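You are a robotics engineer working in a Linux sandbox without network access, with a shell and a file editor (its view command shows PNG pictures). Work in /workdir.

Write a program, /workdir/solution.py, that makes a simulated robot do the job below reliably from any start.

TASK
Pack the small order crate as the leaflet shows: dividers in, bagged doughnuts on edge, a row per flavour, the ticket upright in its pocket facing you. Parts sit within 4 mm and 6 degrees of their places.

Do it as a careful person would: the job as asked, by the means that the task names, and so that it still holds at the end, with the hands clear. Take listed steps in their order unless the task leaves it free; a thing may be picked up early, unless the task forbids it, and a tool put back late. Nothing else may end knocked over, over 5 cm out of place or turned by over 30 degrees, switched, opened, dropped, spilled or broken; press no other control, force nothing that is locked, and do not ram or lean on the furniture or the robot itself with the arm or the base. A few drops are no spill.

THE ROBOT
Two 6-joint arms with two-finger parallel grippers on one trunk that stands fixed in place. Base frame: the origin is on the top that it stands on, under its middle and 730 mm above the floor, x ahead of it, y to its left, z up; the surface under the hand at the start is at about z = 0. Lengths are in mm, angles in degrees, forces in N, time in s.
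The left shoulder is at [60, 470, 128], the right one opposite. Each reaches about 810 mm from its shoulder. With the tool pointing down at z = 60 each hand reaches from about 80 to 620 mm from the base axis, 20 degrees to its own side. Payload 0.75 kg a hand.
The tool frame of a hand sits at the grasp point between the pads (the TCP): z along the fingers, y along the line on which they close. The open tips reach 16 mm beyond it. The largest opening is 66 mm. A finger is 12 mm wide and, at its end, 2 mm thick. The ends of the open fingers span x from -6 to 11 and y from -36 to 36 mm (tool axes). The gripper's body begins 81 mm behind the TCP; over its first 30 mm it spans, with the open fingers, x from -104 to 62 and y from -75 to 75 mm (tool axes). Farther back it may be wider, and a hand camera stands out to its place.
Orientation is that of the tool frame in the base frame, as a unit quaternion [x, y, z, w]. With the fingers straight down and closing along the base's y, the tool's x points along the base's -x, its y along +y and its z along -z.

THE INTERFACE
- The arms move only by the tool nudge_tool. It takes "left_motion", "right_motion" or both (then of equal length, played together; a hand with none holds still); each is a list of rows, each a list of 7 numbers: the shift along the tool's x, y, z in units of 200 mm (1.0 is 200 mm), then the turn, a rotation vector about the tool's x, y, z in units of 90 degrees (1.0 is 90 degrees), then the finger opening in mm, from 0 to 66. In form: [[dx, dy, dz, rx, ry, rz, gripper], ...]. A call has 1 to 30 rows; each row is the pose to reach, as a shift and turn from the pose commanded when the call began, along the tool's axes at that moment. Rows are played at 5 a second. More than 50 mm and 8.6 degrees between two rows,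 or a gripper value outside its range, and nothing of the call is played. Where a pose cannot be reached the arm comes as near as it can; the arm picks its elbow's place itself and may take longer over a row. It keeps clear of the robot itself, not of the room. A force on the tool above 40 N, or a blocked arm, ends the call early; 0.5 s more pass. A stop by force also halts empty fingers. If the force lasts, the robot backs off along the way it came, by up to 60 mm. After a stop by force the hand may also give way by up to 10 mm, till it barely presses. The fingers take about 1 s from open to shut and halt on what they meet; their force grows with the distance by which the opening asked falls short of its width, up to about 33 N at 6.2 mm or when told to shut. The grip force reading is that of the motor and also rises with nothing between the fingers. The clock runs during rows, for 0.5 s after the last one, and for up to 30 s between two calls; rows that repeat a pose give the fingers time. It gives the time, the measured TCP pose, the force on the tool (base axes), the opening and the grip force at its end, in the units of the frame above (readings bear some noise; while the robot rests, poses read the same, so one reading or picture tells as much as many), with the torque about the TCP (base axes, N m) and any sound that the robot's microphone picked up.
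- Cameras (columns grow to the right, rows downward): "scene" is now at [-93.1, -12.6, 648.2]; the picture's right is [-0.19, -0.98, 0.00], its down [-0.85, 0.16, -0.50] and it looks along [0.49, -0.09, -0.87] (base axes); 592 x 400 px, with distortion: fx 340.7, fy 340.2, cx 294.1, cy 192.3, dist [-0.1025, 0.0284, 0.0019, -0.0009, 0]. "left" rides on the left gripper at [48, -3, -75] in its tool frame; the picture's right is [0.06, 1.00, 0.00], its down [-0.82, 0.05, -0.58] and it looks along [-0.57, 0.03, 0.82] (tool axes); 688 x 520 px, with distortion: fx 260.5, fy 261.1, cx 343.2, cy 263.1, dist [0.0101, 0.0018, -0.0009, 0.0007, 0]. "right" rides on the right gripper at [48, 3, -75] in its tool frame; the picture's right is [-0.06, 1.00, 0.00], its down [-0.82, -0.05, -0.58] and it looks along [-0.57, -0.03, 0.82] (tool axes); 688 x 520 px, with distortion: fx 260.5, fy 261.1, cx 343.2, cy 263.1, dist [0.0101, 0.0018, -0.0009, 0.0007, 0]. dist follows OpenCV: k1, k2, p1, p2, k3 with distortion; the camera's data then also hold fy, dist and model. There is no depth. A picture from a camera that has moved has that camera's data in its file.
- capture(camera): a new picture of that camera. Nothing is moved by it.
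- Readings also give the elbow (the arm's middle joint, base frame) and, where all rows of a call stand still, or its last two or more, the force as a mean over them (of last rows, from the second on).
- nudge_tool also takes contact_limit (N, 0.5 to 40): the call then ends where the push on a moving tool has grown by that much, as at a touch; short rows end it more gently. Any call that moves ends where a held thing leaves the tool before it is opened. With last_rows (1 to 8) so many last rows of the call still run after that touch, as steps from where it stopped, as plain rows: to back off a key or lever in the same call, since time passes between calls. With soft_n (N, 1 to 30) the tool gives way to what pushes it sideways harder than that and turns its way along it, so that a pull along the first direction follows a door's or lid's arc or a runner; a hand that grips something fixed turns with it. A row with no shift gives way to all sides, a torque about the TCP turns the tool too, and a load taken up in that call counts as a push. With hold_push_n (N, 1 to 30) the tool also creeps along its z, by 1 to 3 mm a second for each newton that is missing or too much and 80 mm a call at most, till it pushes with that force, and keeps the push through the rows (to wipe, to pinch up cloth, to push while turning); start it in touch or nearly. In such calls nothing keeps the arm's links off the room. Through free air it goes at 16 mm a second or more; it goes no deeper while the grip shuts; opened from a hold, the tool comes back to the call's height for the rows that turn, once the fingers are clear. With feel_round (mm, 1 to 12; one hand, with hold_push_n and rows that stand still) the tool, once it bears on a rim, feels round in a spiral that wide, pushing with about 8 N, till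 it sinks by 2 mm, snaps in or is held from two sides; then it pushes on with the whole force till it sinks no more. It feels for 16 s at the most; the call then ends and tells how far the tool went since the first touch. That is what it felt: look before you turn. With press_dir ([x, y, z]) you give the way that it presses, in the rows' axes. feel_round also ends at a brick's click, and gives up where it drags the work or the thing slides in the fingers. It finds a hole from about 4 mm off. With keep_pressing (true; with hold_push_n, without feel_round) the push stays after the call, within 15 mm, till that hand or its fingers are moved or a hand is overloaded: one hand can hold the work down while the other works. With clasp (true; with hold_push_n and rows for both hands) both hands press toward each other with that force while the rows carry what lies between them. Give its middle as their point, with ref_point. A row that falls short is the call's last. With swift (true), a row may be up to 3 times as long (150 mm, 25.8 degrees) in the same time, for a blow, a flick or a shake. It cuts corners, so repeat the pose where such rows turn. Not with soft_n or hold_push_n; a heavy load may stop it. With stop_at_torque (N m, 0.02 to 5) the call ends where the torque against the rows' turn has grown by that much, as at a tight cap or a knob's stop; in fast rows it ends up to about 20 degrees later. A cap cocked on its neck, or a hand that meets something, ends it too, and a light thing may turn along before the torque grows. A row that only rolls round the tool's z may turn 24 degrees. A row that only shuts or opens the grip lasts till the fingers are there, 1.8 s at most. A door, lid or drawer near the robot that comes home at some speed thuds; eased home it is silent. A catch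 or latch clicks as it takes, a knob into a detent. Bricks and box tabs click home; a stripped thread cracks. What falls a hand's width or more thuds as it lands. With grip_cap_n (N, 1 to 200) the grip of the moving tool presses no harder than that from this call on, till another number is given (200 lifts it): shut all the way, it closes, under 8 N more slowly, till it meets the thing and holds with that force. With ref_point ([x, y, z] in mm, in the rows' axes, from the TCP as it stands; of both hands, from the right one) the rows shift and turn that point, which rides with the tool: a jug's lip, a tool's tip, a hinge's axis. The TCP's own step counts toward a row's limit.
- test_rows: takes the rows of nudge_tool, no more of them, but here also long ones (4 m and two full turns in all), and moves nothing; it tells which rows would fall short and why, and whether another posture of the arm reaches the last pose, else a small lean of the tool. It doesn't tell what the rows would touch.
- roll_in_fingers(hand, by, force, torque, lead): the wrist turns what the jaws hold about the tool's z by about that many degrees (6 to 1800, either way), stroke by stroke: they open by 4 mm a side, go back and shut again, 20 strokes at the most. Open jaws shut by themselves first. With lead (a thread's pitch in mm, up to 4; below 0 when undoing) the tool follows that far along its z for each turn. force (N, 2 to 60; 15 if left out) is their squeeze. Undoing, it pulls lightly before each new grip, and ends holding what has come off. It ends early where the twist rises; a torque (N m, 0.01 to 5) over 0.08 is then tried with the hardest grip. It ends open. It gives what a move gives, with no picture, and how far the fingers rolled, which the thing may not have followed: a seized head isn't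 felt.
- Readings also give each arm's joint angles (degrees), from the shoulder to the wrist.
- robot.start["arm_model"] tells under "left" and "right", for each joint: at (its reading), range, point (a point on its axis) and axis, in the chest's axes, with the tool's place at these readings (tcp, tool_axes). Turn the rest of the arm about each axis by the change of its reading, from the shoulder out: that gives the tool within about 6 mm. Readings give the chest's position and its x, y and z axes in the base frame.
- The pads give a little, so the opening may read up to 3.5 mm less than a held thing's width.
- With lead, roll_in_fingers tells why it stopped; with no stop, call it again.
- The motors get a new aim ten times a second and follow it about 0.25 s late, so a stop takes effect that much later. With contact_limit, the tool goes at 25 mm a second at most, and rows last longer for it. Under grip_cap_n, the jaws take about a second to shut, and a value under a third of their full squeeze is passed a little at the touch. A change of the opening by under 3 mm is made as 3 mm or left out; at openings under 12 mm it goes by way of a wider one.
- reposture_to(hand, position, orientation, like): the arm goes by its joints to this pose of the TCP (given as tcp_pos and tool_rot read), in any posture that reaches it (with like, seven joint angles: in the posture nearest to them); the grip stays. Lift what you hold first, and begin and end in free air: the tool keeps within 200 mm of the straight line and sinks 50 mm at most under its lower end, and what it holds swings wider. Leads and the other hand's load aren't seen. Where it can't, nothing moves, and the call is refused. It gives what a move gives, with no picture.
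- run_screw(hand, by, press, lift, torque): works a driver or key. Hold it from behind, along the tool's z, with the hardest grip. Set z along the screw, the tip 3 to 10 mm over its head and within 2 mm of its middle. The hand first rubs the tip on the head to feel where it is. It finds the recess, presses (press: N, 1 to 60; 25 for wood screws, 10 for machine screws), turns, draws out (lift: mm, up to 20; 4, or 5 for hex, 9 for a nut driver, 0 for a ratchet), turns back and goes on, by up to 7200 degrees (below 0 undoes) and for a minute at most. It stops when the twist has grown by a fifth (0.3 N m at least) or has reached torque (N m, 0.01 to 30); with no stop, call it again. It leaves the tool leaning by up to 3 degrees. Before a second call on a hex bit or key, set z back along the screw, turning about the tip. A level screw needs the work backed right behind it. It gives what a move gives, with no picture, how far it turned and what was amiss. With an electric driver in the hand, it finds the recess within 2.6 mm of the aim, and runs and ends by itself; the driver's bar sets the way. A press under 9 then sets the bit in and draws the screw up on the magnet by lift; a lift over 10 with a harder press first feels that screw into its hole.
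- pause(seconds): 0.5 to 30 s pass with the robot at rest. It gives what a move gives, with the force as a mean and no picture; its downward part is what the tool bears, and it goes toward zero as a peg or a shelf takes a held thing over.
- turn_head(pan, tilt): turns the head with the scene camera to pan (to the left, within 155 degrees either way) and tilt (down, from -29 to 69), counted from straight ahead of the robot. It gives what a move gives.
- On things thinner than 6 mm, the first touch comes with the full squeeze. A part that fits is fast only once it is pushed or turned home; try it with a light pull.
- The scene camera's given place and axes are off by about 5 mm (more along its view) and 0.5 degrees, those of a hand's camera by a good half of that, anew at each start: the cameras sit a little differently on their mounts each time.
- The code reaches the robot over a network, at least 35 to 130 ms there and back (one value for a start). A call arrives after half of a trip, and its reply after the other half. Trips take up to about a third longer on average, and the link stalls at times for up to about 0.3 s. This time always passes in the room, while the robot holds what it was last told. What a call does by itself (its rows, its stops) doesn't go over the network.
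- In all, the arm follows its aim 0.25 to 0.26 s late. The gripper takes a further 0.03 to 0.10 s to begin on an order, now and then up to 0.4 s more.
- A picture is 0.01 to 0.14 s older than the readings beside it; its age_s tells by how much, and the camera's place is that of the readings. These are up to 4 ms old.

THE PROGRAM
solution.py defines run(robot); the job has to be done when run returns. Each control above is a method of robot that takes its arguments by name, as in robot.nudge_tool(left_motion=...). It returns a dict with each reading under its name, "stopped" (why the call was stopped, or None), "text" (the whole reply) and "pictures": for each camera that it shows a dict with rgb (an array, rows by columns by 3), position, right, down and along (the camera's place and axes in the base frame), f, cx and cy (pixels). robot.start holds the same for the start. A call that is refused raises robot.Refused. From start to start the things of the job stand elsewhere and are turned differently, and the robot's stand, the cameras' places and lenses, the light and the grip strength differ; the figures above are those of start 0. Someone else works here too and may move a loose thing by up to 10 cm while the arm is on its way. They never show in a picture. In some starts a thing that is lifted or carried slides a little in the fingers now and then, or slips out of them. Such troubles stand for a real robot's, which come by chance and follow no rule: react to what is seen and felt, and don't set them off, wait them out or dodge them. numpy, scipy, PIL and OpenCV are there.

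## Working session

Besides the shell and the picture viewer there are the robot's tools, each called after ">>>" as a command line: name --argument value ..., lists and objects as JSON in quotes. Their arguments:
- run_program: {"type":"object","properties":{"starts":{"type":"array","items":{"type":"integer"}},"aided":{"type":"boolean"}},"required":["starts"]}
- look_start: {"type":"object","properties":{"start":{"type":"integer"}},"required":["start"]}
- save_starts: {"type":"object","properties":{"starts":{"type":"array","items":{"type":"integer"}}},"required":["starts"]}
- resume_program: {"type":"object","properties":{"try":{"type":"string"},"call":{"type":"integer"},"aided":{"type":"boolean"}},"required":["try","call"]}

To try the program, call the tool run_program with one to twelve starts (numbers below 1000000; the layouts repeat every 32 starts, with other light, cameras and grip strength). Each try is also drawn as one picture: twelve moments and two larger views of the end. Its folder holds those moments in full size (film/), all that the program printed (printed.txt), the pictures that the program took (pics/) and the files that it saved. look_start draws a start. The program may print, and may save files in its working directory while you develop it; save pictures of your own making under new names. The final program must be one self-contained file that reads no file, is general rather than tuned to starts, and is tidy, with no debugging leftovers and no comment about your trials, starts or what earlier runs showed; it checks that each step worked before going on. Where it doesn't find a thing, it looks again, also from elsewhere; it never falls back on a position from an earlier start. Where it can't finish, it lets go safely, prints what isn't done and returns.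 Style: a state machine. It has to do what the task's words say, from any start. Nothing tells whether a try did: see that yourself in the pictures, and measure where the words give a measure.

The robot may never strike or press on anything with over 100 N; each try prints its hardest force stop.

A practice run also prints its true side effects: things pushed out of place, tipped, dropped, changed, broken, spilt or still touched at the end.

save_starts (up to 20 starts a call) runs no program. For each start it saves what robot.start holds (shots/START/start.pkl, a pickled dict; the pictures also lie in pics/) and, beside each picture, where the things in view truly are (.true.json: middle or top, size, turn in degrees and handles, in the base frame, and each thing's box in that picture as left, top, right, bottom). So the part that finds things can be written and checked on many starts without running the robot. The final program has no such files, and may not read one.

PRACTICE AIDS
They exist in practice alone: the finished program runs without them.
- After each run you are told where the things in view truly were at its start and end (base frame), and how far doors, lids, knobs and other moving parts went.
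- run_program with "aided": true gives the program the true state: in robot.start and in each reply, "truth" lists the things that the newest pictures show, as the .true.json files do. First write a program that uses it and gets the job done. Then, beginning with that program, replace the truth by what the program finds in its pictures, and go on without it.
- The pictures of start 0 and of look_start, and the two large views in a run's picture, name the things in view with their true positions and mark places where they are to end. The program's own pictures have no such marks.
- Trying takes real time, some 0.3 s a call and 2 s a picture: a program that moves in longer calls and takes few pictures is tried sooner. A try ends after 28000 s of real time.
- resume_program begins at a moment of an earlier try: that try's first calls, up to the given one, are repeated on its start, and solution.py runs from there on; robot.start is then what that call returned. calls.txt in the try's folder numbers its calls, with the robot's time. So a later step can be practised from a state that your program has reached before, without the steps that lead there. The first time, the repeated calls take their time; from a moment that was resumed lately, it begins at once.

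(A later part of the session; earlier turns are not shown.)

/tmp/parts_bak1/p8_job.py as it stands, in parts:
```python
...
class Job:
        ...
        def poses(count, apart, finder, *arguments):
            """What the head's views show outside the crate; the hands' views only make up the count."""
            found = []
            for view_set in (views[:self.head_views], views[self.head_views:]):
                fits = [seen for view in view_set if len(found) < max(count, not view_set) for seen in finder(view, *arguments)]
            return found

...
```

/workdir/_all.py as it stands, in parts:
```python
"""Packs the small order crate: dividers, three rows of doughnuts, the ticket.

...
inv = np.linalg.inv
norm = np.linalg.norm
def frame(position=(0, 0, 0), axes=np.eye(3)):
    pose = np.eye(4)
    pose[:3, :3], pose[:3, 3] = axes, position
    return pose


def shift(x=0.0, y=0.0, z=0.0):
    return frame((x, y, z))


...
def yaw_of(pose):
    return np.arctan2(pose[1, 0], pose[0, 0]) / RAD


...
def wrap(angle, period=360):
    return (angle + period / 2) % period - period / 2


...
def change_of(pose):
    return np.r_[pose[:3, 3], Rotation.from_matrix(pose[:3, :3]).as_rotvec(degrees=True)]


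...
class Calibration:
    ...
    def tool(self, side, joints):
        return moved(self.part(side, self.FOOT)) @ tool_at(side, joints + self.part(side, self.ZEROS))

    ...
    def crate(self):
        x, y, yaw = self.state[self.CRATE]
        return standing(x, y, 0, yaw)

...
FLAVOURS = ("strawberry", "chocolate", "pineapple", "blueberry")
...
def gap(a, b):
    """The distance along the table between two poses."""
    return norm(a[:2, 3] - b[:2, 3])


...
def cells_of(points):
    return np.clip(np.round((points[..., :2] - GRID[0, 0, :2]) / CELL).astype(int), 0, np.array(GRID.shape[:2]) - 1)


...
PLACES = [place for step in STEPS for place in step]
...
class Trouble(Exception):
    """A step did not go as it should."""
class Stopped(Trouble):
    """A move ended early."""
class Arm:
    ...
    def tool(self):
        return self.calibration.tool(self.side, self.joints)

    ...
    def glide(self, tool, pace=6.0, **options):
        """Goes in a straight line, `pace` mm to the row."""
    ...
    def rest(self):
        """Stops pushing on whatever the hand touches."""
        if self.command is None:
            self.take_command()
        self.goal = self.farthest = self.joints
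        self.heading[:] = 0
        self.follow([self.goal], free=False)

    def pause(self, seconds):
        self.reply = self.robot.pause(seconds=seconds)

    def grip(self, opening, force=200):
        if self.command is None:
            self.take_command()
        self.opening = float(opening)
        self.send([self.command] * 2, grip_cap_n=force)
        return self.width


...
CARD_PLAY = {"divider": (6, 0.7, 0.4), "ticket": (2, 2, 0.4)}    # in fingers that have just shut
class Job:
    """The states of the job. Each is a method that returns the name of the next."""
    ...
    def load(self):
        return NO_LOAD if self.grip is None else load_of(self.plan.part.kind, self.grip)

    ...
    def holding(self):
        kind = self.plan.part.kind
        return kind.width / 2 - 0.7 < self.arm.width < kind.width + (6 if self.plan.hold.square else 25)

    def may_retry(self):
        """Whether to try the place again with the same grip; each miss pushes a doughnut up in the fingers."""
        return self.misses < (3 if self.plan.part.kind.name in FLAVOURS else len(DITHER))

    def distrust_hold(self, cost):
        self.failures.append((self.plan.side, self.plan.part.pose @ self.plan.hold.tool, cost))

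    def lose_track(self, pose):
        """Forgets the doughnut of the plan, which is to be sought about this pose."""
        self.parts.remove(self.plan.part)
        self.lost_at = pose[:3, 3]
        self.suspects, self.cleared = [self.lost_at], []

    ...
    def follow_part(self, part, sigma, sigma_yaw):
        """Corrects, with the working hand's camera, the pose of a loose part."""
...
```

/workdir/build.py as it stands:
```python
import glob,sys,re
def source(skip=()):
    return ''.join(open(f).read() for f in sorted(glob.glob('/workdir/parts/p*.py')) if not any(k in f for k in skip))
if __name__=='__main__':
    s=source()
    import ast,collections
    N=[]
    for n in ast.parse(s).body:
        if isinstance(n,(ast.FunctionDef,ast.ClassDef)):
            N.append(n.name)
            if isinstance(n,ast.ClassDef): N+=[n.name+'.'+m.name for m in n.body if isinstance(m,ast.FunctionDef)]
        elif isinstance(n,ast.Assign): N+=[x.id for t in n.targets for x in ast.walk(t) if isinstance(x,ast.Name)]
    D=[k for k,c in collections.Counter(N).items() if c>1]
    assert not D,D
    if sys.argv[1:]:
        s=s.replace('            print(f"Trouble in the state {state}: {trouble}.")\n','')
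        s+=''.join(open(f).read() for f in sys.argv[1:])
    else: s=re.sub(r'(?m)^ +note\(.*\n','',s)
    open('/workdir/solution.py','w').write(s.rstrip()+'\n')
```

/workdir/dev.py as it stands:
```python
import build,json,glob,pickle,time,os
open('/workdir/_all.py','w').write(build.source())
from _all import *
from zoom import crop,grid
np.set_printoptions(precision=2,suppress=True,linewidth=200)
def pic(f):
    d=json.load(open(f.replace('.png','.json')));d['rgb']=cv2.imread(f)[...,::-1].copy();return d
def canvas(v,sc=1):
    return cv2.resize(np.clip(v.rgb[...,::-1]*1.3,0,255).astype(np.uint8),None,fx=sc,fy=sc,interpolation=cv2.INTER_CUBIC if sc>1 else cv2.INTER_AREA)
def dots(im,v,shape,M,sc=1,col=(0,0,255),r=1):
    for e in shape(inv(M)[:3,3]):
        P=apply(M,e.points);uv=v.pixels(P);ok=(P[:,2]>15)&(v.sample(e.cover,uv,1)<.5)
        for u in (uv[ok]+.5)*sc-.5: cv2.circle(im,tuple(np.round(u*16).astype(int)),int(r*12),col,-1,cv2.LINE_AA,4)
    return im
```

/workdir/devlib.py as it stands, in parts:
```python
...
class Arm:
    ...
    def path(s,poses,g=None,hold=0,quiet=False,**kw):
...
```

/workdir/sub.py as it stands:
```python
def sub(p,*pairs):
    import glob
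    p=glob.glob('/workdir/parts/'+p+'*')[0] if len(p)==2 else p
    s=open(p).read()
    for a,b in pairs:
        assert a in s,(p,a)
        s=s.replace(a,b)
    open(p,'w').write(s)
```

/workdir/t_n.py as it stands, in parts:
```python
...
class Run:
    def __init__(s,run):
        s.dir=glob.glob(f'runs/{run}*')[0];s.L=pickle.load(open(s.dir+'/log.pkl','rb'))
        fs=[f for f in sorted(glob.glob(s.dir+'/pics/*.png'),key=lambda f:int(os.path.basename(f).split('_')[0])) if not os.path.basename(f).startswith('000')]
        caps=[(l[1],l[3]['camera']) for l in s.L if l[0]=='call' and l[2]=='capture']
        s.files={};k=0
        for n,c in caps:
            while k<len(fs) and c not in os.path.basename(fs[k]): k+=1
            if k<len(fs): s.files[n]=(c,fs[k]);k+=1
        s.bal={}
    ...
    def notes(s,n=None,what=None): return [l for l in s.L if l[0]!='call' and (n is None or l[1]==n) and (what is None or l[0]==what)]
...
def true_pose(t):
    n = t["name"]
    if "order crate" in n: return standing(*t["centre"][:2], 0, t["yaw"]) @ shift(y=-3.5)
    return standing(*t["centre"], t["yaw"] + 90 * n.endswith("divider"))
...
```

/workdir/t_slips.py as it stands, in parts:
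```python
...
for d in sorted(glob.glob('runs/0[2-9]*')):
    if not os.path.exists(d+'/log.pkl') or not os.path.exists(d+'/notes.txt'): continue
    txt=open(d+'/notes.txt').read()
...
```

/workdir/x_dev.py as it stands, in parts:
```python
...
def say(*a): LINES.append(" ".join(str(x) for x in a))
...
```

```bash
cd /workdir && export OMP_NUM_THREADS=1 OPENBLAS_NUM_THREADS=1 && cat > t_insp.py <<'EOF'
from t_n import *
import re
rows=[]
for d in sorted(glob.glob('runs/0[3-9]*')):
    if not os.path.exists(d+'/log.pkl') or not os.path.exists(d+'/notes.txt'): continue
    txt=open(d+'/notes.txt').read()
    ms=re.findall(r'\[(\d+)\] misfit \[(.*?)\]\n\[\d+\] check (the [a-z ]+?) \d',txt)
    if not ms: continue
    try: L=pickle.load(open(d+'/log.pkl','rb'))
    except Exception: continue
    calls=[l for l in L if l[0]=='call']
    for n,v,name in ms:
        n=int(n); place=[p for p in PLACES if p.name==name][0]
        if place.kind.name not in FLAVOURS: continue
        T=[l[4]['truth'] for l in calls if l[1]==n and l[4].get('truth')]
        if not T: continue
        T=T[0]
        C=[true_pose(t) for t in T if 'order crate' in t['name']]
        D=[t for t in T if place.kind.name+' doughnut' in t['name']]
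        if not C or not D: continue
        t=min(D,key=lambda t:gap(true_pose(t),C[0]@place.pose)); e=inv(C[0]@place.pose)@true_pose(t)
        m=np.array(v.split(),float)
        if norm(e[:2,3])>12: continue
        rows.append((m[0],m[1],m[5],e[0,3],e[1,3],wrap(yaw_of(e),180),t['tilt'],e[2,3],PLACES.index(place)))
R=np.array(rows); print(len(R))
print('true mean',R[:,3:8].mean(0),'sd',R[:,3:8].std(0))
E=R[:,:3]-R[:,3:6]; print('meas err mean',E.mean(0).round(2).tolist(),'sd',E.std(0).round(2).tolist())
for k in range(2,11): s=R[:,8]==k; print(PLACES[k].name,s.sum(),'true',R[s,3:6].mean(0),R[s,3:6].std(0),'err',E[s].mean(0),E[s].std(0))
tn=norm(R[:,[3,4,7]],axis=1); mn=norm(R[:,:2],axis=1)
for lo,hi in((0,1.5),(1.5,2),(2,2.5),(2.5,2.8),(2.8,3.1),(3.1,3.4),(3.4,9)):
    s=(mn>=lo)&(mn<hi); print(lo,hi,s.sum(),np.sort(tn[s])[-6:])
print('yaw',np.sort(abs(R[:,5]))[-10:], 'tilt',np.sort(R[:,6])[-6:])
EOF
python t_insp.py
```

```text
117
true mean [-0.29 -0.13 -0.02  0.    0.7 ] sd [1.29 1.2  0.69 0.   0.  ]
meas err mean [-0.01, 0.07, 0.27] sd [0.64, 0.67, 0.83]
the near strawberry doughnut 13 true [-0.76 -0.67  0.31] [0.79 1.75 0.82] err [-0.45 -0.12  0.5 ] [0.48 0.67 0.65]
the middle strawberry doughnut 13 true [ 0.2   0.6  -0.15] [1.2  0.87 0.36] err [-0.38  0.06  0.72] [0.58 0.51 0.54]
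the far strawberry doughnut 13 true [ 0.3  -0.18  0.38] [1.75 1.11 0.49] err [-0.29  0.46 -0.75] [0.63 0.44 0.9 ]
the near chocolate doughnut 13 true [-0.26 -0.37 -0.15] [1.07 0.74 0.36] err [ 0.09 -0.47  0.22] [0.45 0.52 0.57]
the middle chocolate doughnut 13 true [-0.67  0.02  0.08] [1.75 1.21 0.73] err [0.09 0.73 0.4 ] [0.65 0.34 0.7 ]
the far chocolate doughnut 13 true [-1.07 -0.19  0.15] [1.17 1.72 0.36] err [0.15 0.63 0.68] [0.73 0.28 0.49]
the near pineapple doughnut 13 true [ 0.33 -0.29 -0.62] [1.33 0.71 1.08] err [ 0.17 -0.28  0.41] [0.57 0.5  0.48]
the middle pineapple doughnut 13 true [-0.53 -0.02  0.08] [0.61 0.8  0.27] err [ 0.24 -0.39 -0.61] [0.58 0.52 0.56]
the far pineapple doughnut 13 true [-0.19 -0.06 -0.23] [0.36 0.92 0.7 ] err [ 0.27 -0.04  0.9 ] [0.54 0.74 0.6 ]
0 1.5 61 [1.66 1.93 1.93 2.31 2.72 2.72]
1.5 2 27 [2.3  2.35 2.35 2.6  2.78 2.78]
2 2.5 14 [2.18 2.18 2.3  2.6  3.12 3.43]
2.5 2.8 6 [2.18 2.4  2.4  3.12 3.36 3.36]
2.8 3.1 2 [2.18 3.28]
3.1 3.4 3 [2.6  2.9  4.09]
3.4 9 4 [3.53 3.68 4.66 5.63]
yaw [1. 1. 1. 1. 1. 1. 1. 3. 3. 3.] tilt [0. 0. 0. 0. 0. 0.]
```

```bash
cd /workdir && grep -n "far chocolate\|misfit\|TROUBLE" runs/048_start11/notes.txt | cut -c1-170 | tail -32; sed -n 30,38p runs/034_start20/notes.txt | cut -c1-200
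```

```text
254:[576] TROUBLE align: dropped on purpose
327:[744] misfit [ 1.5 -0.1 -0.  -0.   0.   0. ]
329:[744] misfit [ 1.1  0.7 -0.   0.2  0.  -0. ]
331:[744] misfit [-1.5 -4.4  0.   0.  -0.   3.8]
333:[744] misfit [ 2.3  1.7 -0.  -0.  -0.   0.4]
335:[744] misfit [-1.3  1.4 -0.   0.  -0.   0.4]
337:[744] misfit [ 0.1 -0.8  0.   0.  -0.   0.1]
339:[744] misfit [-0.3  2.4  0.   0.  -0.   0.7]
341:[744] misfit [-1.9  3.8  0.   0.  -0.   1.5]
342:[744] check the far chocolate doughnut 0.46 score 0.42 [-1.7  3.4  0.7] true-err [ 3.1 -3.5 -0.8 -1. ] tilt 0
343:[744] misfit [ 0.3 -1.  -0.  -0.   0.   0.4]
345:[744] misfit [-0.1  0.9  0.  -0.   0.  -1. ]
347:[744] misfit [ 0.3  0.2  0.  -0.  -0.   2.2]
349:[744] misfit [ 0.7 -0.4  1.   2.1  0.8  0.2]
369:[788] TROUBLE grasp: the right arm was stopped (stopped: stopped in row 4 (right hand): the held thing left the tool; the commanded pose is now the measured one)
380:[818] TROUBLE grasp: the right arm was stopped (stopped: stopped in row 6 (right hand): the held thing left the tool; the commanded pose is now the measured one)
391:[848] TROUBLE grasp: the right arm was stopped (stopped: stopped in row 4 (right hand): the held thing left the tool; the commanded pose is now the measured one)
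402:[925] plan chocolate [130.  -99.2] right lean 0 True grasp rest 1 cost 9.8 the far chocolate doughnut true-err [-6.  -0.2  0.   0. ] tilt 0
414:[951] check the far chocolate doughnut 0.40 score 0.33 [-1.6 -1.4 -0.1] true-err [ 2.1  4.3 -0.8 -1. ] tilt 0
417:[955] misfit [ 1.  -0.2 -0.  -0.   0.   0.1]
419:[955] misfit [ 0.5  0.4 -0.   0.1  0.   0. ]
421:[955] misfit [-1.  -1.1  0.   0.  -0.   1.6]
423:[955] misfit [ 2.4  0.9 -0.  -0.  -0.   0.7]
425:[955] misfit [-1.3  0.6 -0.   0.  -0.  -0.2]
427:[955] misfit [ 0.1 -1.5 -0.   0.  -0.  -0.4]
429:[955] misfit [-0.1  0.4 -0.  -0.  -0.  -0.1]
431:[955] misfit [-1.4 -3.  -0.   0.  -0.   1.3]
432:[955] check the far chocolate doughnut 0.47 score 0.42 [-1.3 -2.8  0.8] true-err [ 1.8  2.7 -0.7 -1.1] tilt 0
433:[955] misfit [ 0.5 -1.7 -0.  -0.   0.   0.4]
435:[955] misfit [-0.1  0.2 -0.  -0.   0.  -0.6]
437:[955] misfit [ 0.5 -0.4  0.  -0.  -0.   2.2]
439:[955] misfit [ 0.7  0.9  1.3 -0.1  1.2  0.6]
[25] plan crate [249.2 -99.5] right lean 0 True cost 3.6 [200. -70.] true-err [-2.4 -0.2  0.   0.2] tilt 0
[29] crate right 0.76 [ 0.4  1.3  0.3  0.1  0.1 -0.1]
[32] crate right 0.85 [ 0.1  0.   0.2 -0.   0.1  0.1]
[37] grasp 2.4
  reply nudge_tool {'stopped in row 10 (right hand)': 'the held thing left the tool; the commanded pose is now the measured one'}
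[39] TROUBLE grasp: the right arm was stopped (stopped: stopped in row 10 (right hand): the held thing left the tool; the commanded pose is now the measured one)
[49] crate scene 0.52 [-0.2 -0.2  0.3  0.  -0.1 -0.1]
[49] map trays [array([312.8, 163.2]), array([ 321.8, -325.9])] 
      strawberry [459.8 313.2] true-err [5.3 1.4 0.  0.8] tilt 0 
```

```bash
cd /workdir && cp -r parts parts_v6 && cat > e1.py <<'EOF'
from sub import sub
sub('p7',
('''class Arm:
''','''class Slipped(Stopped):
    """A move ended because the held thing left the fingers."""


class Arm:
'''),
('''        if reasons:
            raise Stopped(f"the {self.side} arm was stopped ({'; '.join(reasons)})")
''','''        if reasons:
            text = f"the {self.side} arm was stopped ({'; '.join(reasons)})"
            raise Slipped(text) if "held thing" in text else Stopped(text)
'''),
('''            with suppress(Stopped):
                self.glide(shift(z=-press) @ tool, 4, free=False, contact_limit=12)
            if self.tool[2, 3] - tool[2, 3] < slack:
''','''            try:
                self.glide(shift(z=-press) @ tool, 4, free=False, contact_limit=12)
            except Stopped as stop:
                if isinstance(stop, Slipped):
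                    return False
            if self.tool[2, 3] - tool[2, 3] < slack:
'''))
sub('p6',
('''        least = min(space[tuple(cells_of(rim).T)].min() - 2, 4)
''','''        least = np.clip(space[tuple(cells_of(rim).T)].min() - 2, 0, 4)
'''),
('''def off_seat(kind, miss, slack):''','''def off_seat(kind, miss):'''),
('''norm(miss[:2]) > slack or''','''norm(miss[:2]) > SLACK or'''),
('''miss[2] > slack or''','''miss[2] > SLACK or'''),
('''POCKET_FAR = -90 ''','''SLACK = 3.0                         # how far a packed part may seem to be from its place
POCKET_FAR = -90 '''))
sub('p8',
('MOST_SEATINGS = 3 ','MOST_SEATINGS = 4 '),
('self.suspects, self.cleared, self.lost_at = [], [], None','self.suspects, self.cleared, self.traces = [], [], []'),
('''    def lose_track(self, pose):
        """Forgets the doughnut of the plan, which is to be sought about this pose."""
        self.parts.remove(self.plan.part)
        self.lost_at = pose[:3, 3]
        self.suspects, self.cleared = [self.lost_at], []
''','''    def lose_track(self, *poses):
        """Forgets the doughnut of the plan, which is to be sought about these poses."""
        self.parts.remove(self.plan.part)
        self.traces = [pose[:3, 3] for pose in poses]
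        self.suspects, self.cleared = self.traces[:], []
'''),
('''    def follow_part(self, part, sigma, sigma_yaw):
''','''    def follow_part(self, part, sigma, sigma_yaw, must_show=True):
'''),
('''        if found.score < (0.15 if part.fallen else 0.22):
            raise Trouble(f"the {part.kind.name} is not where it was")
        part.pose = found.pose
''','''        if found.score > (0.15 if part.fallen else 0.22):
            part.pose = found.pose
        elif must_show:
            raise Trouble(f"the {part.kind.name} is not where it was")
'''),
('def verify(self, views, places, slack):','def verify(self, views, places):'),
('self.lost_at = seats[best][:3, 3]','self.traces, self.cleared = [seats[best][:3, 3]], []'),
('off_seat(place.kind, change_of(miss), slack)','off_seat(place.kind, change_of(miss))'),
('''        if self.lost_at is not None:
            leads = [(doubt + norm((spot - self.lost_at)[:2]), spot) for doubt, spot in [*leads, (370, self.lost_at)]]
''','''        leads = [(doubt + min((norm((spot - trace)[:2]) for trace in self.traces), default=0), spot)
                 for doubt, spot in leads + [(370, trace) for trace in self.traces]]
'''),
('''        arm.glide(frame(25 * up) @ part.pose @ hold.tool @ shift(z=-25), 12)
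        self.follow_part(part, 2, 3)
''','''        arm.glide(frame(25 * up) @ part.pose @ hold.tool @ shift(z=-25), 12)
        self.follow_part(part, 2, 3, must_show=not part.fallen)
'''),
('''        arm.glide(shift(z=35) @ part.pose @ hold.tool, 12)
        self.follow_part(part, 2, 3)
''','''        arm.glide(shift(z=35) @ part.pose @ hold.tool, 12)
        self.follow_part(part, 2, 3, must_show=False)
'''),
('''            return "align" if self.may_retry() else "choose"
        arm.grip(max(kind.width + 6, 14))
        self.parts.remove(self.plan.part)
        self.packed.append(place)
        self.seatings[place] += 1
''','''            return "align" if self.may_retry() else "choose"
        return "release"

    def release(self):
        """Lets go; the part counts as packed unless the check says otherwise."""
        self.arm.grip(max(self.plan.part.kind.width + 6, 14))
        self.parts.remove(self.plan.part)
        self.packed.append(self.plan.place)
        self.seatings[self.plan.place] += 1
'''),
('[self.plan.place], 3.0)','[self.plan.place])'),
('PLACES, 3.4)','PLACES)'),
('''        """Frees the working hand from whatever it is among."""
        if self.plan.side:
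            arm = self.arm
            arm.rest()
            arm.pause(6)    # a light grip is slow to shut on nothing
            dropped = self.grip is not None and not self.holding()
            if self.grip is None:
                self.distrust_hold(4)
            if dropped:
                self.grip = None
            if self.grip is None and self.plan.part in self.parts and self.plan.part.kind.name in FLAVOURS:
                self.lose_track(arm.tool if dropped else self.plan.part.pose)
            if self.grip is None and arm.opening == 0:
                arm.grip(self.plan.part.kind.opening)
''','''        """Frees the working hand from whatever it is among. A card that is lost over its place may have dropped into it."""
        if self.plan.side:
            arm, part, place = self.arm, self.plan.part, self.plan.place
            arm.rest()
            arm.pause(6)    # a light grip is slow to shut on nothing
            traces = [part.pose]
            if self.grip is None:
                self.distrust_hold(4)
            elif not self.holding():
                if place and part.kind.name in CARD_PLAY and gap(arm.tool @ inv(self.grip), self.crate.pose @ place.pose) < 10:
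                    return "release"
                self.grip, traces = None, [arm.tool, part.pose]
            if self.grip is None and part in self.parts and part.kind.name in FLAVOURS:
                self.lose_track(*traces)
            if self.grip is None and arm.opening == 0:
                arm.grip(part.kind.opening)
'''))
EOF
python e1.py && grep -n "lost_at" parts/*.py x_*.py t_*.py | head; cat x_lane.py; cat x_drop.py
```

```text
# ---- fault injection: a doughnut is let go, tipped, over a lane of the crate
RND = np.random.default_rng(int(time.time()))
_align = Job.align
def align(job):
    part, arm = job.plan.part, job.arm
    n = sum("DROPPED" in l for l in LINES)
    if part.kind.name in FLAVOURS and n < 4 and not getattr(job, "just", 0) and len(job.open_places()) > 1 and RND.random() < 0.8:
        pl = job.planner()
        for _ in range(300):
            pose = job.crate.pose @ shift(job.plan.place.pose[0, 3] + RND.uniform(-3, 3), RND.uniform(-45, 45), 112) @ turn(2, RND.choice((0, 0, 90, 180, 180, 270)) + RND.uniform(-8, 8)) @ turn(0, RND.choice((-40, 40)))
            tool = pose @ job.grip
            if pl.strain_at(arm.side, tool) < 1 and pl.strain_at(arm.side, shift(z=50) @ tool, job.load) < 1:
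                job.go_to(arm.side, shift(z=50) @ tool); arm.glide(tool, 8); arm.grip(66); arm.glide(shift(z=50) @ tool, 10); arm.grip(0)
                say("DROPPED at", apply(inv(job.crate.pose), pose[:3, 3])); job.just = 1
                raise Stopped("dropped on purpose")
    return _align(job)
Job.align = align
_check = Job.check
def check(job):
    job.just = 0
    return _check(job)
Job.check = check
# ---- fault injection: the fingers let go during a carry
RND = np.random.default_rng(int(time.time()))
_send = Arm.send
def send(s, poses, **o):
    if getattr(s, "drop", None) is not None and s.opening == 0 and len(poses) > 3 and not o and s.tool[2, 3] > 70:
        if s.drop >= 1: s.drop -= 1; return _send(s, poses, **o)
        k = int(s.drop * (len(poses) - 1)) + 1; s.drop = None
        if k > 2: _send(s, poses[:k - 2])
        part = (poses[max(k - 2, 0):k + 3] + [poses[-1]] * 5)[:5]
        rows = s.rows(part)
        for r in rows[2:]: r[6] = 60
        try: s.reply = s.robot.nudge_tool(**{s.side + "_motion": rows})
        except s.robot.Refused: s.reply = s.robot.nudge_tool(**{s.side + "_motion": [[0] * 6 + [60]]})
        s.reply = s.robot.nudge_tool(**{s.side + "_motion": [[0] * 6 + [0]]})
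        s.command = None
        say("DROPPED at", s.tool[:3, 3])
        raise Stopped("dropped on purpose")
    return _send(s, poses, **o)
Arm.send = send
_approach = Job.approach
def approach(job):
    job.drops = getattr(job, "drops", 0) + sum("DROPPED" in l for l in LINES) * 0
    n = sum("DROPPED" in l for l in LINES)
    for arm in job.arms.values(): arm.drop = None
    if job.plan.part.kind.name in FLAVOURS and job.plan.place and n < 4 and RND.random() < 0.4:
        job.arm.drop = RND.uniform(0.1, 0.95) + (RND.random() < 0.4)
    return _approach(job)
Job.approach = approach
```

```bash
cd /workdir && cat > x_card.py <<'EOF'
# ---- fault injection: a card is let go when it has just entered its place
RND = np.random.default_rng(int(time.time()))
_entered = Job.has_entered
def has_entered(job, depth):
    ok = _entered(job, depth)
    if ok and job.plan.part.kind.name in CARD_PLAY and not job.seatings[job.plan.place] and RND.random() < 0.3:
        job.arm.grip(20); job.arm.grip(0); say("DROPPED", job.plan.place.name)
        raise Slipped("dropped on purpose")
    return ok
Job.has_entered = has_entered
EOF
python build.py x_dev.py x_card.py && python -c "import solution" && echo ok
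```

```text
ok
```

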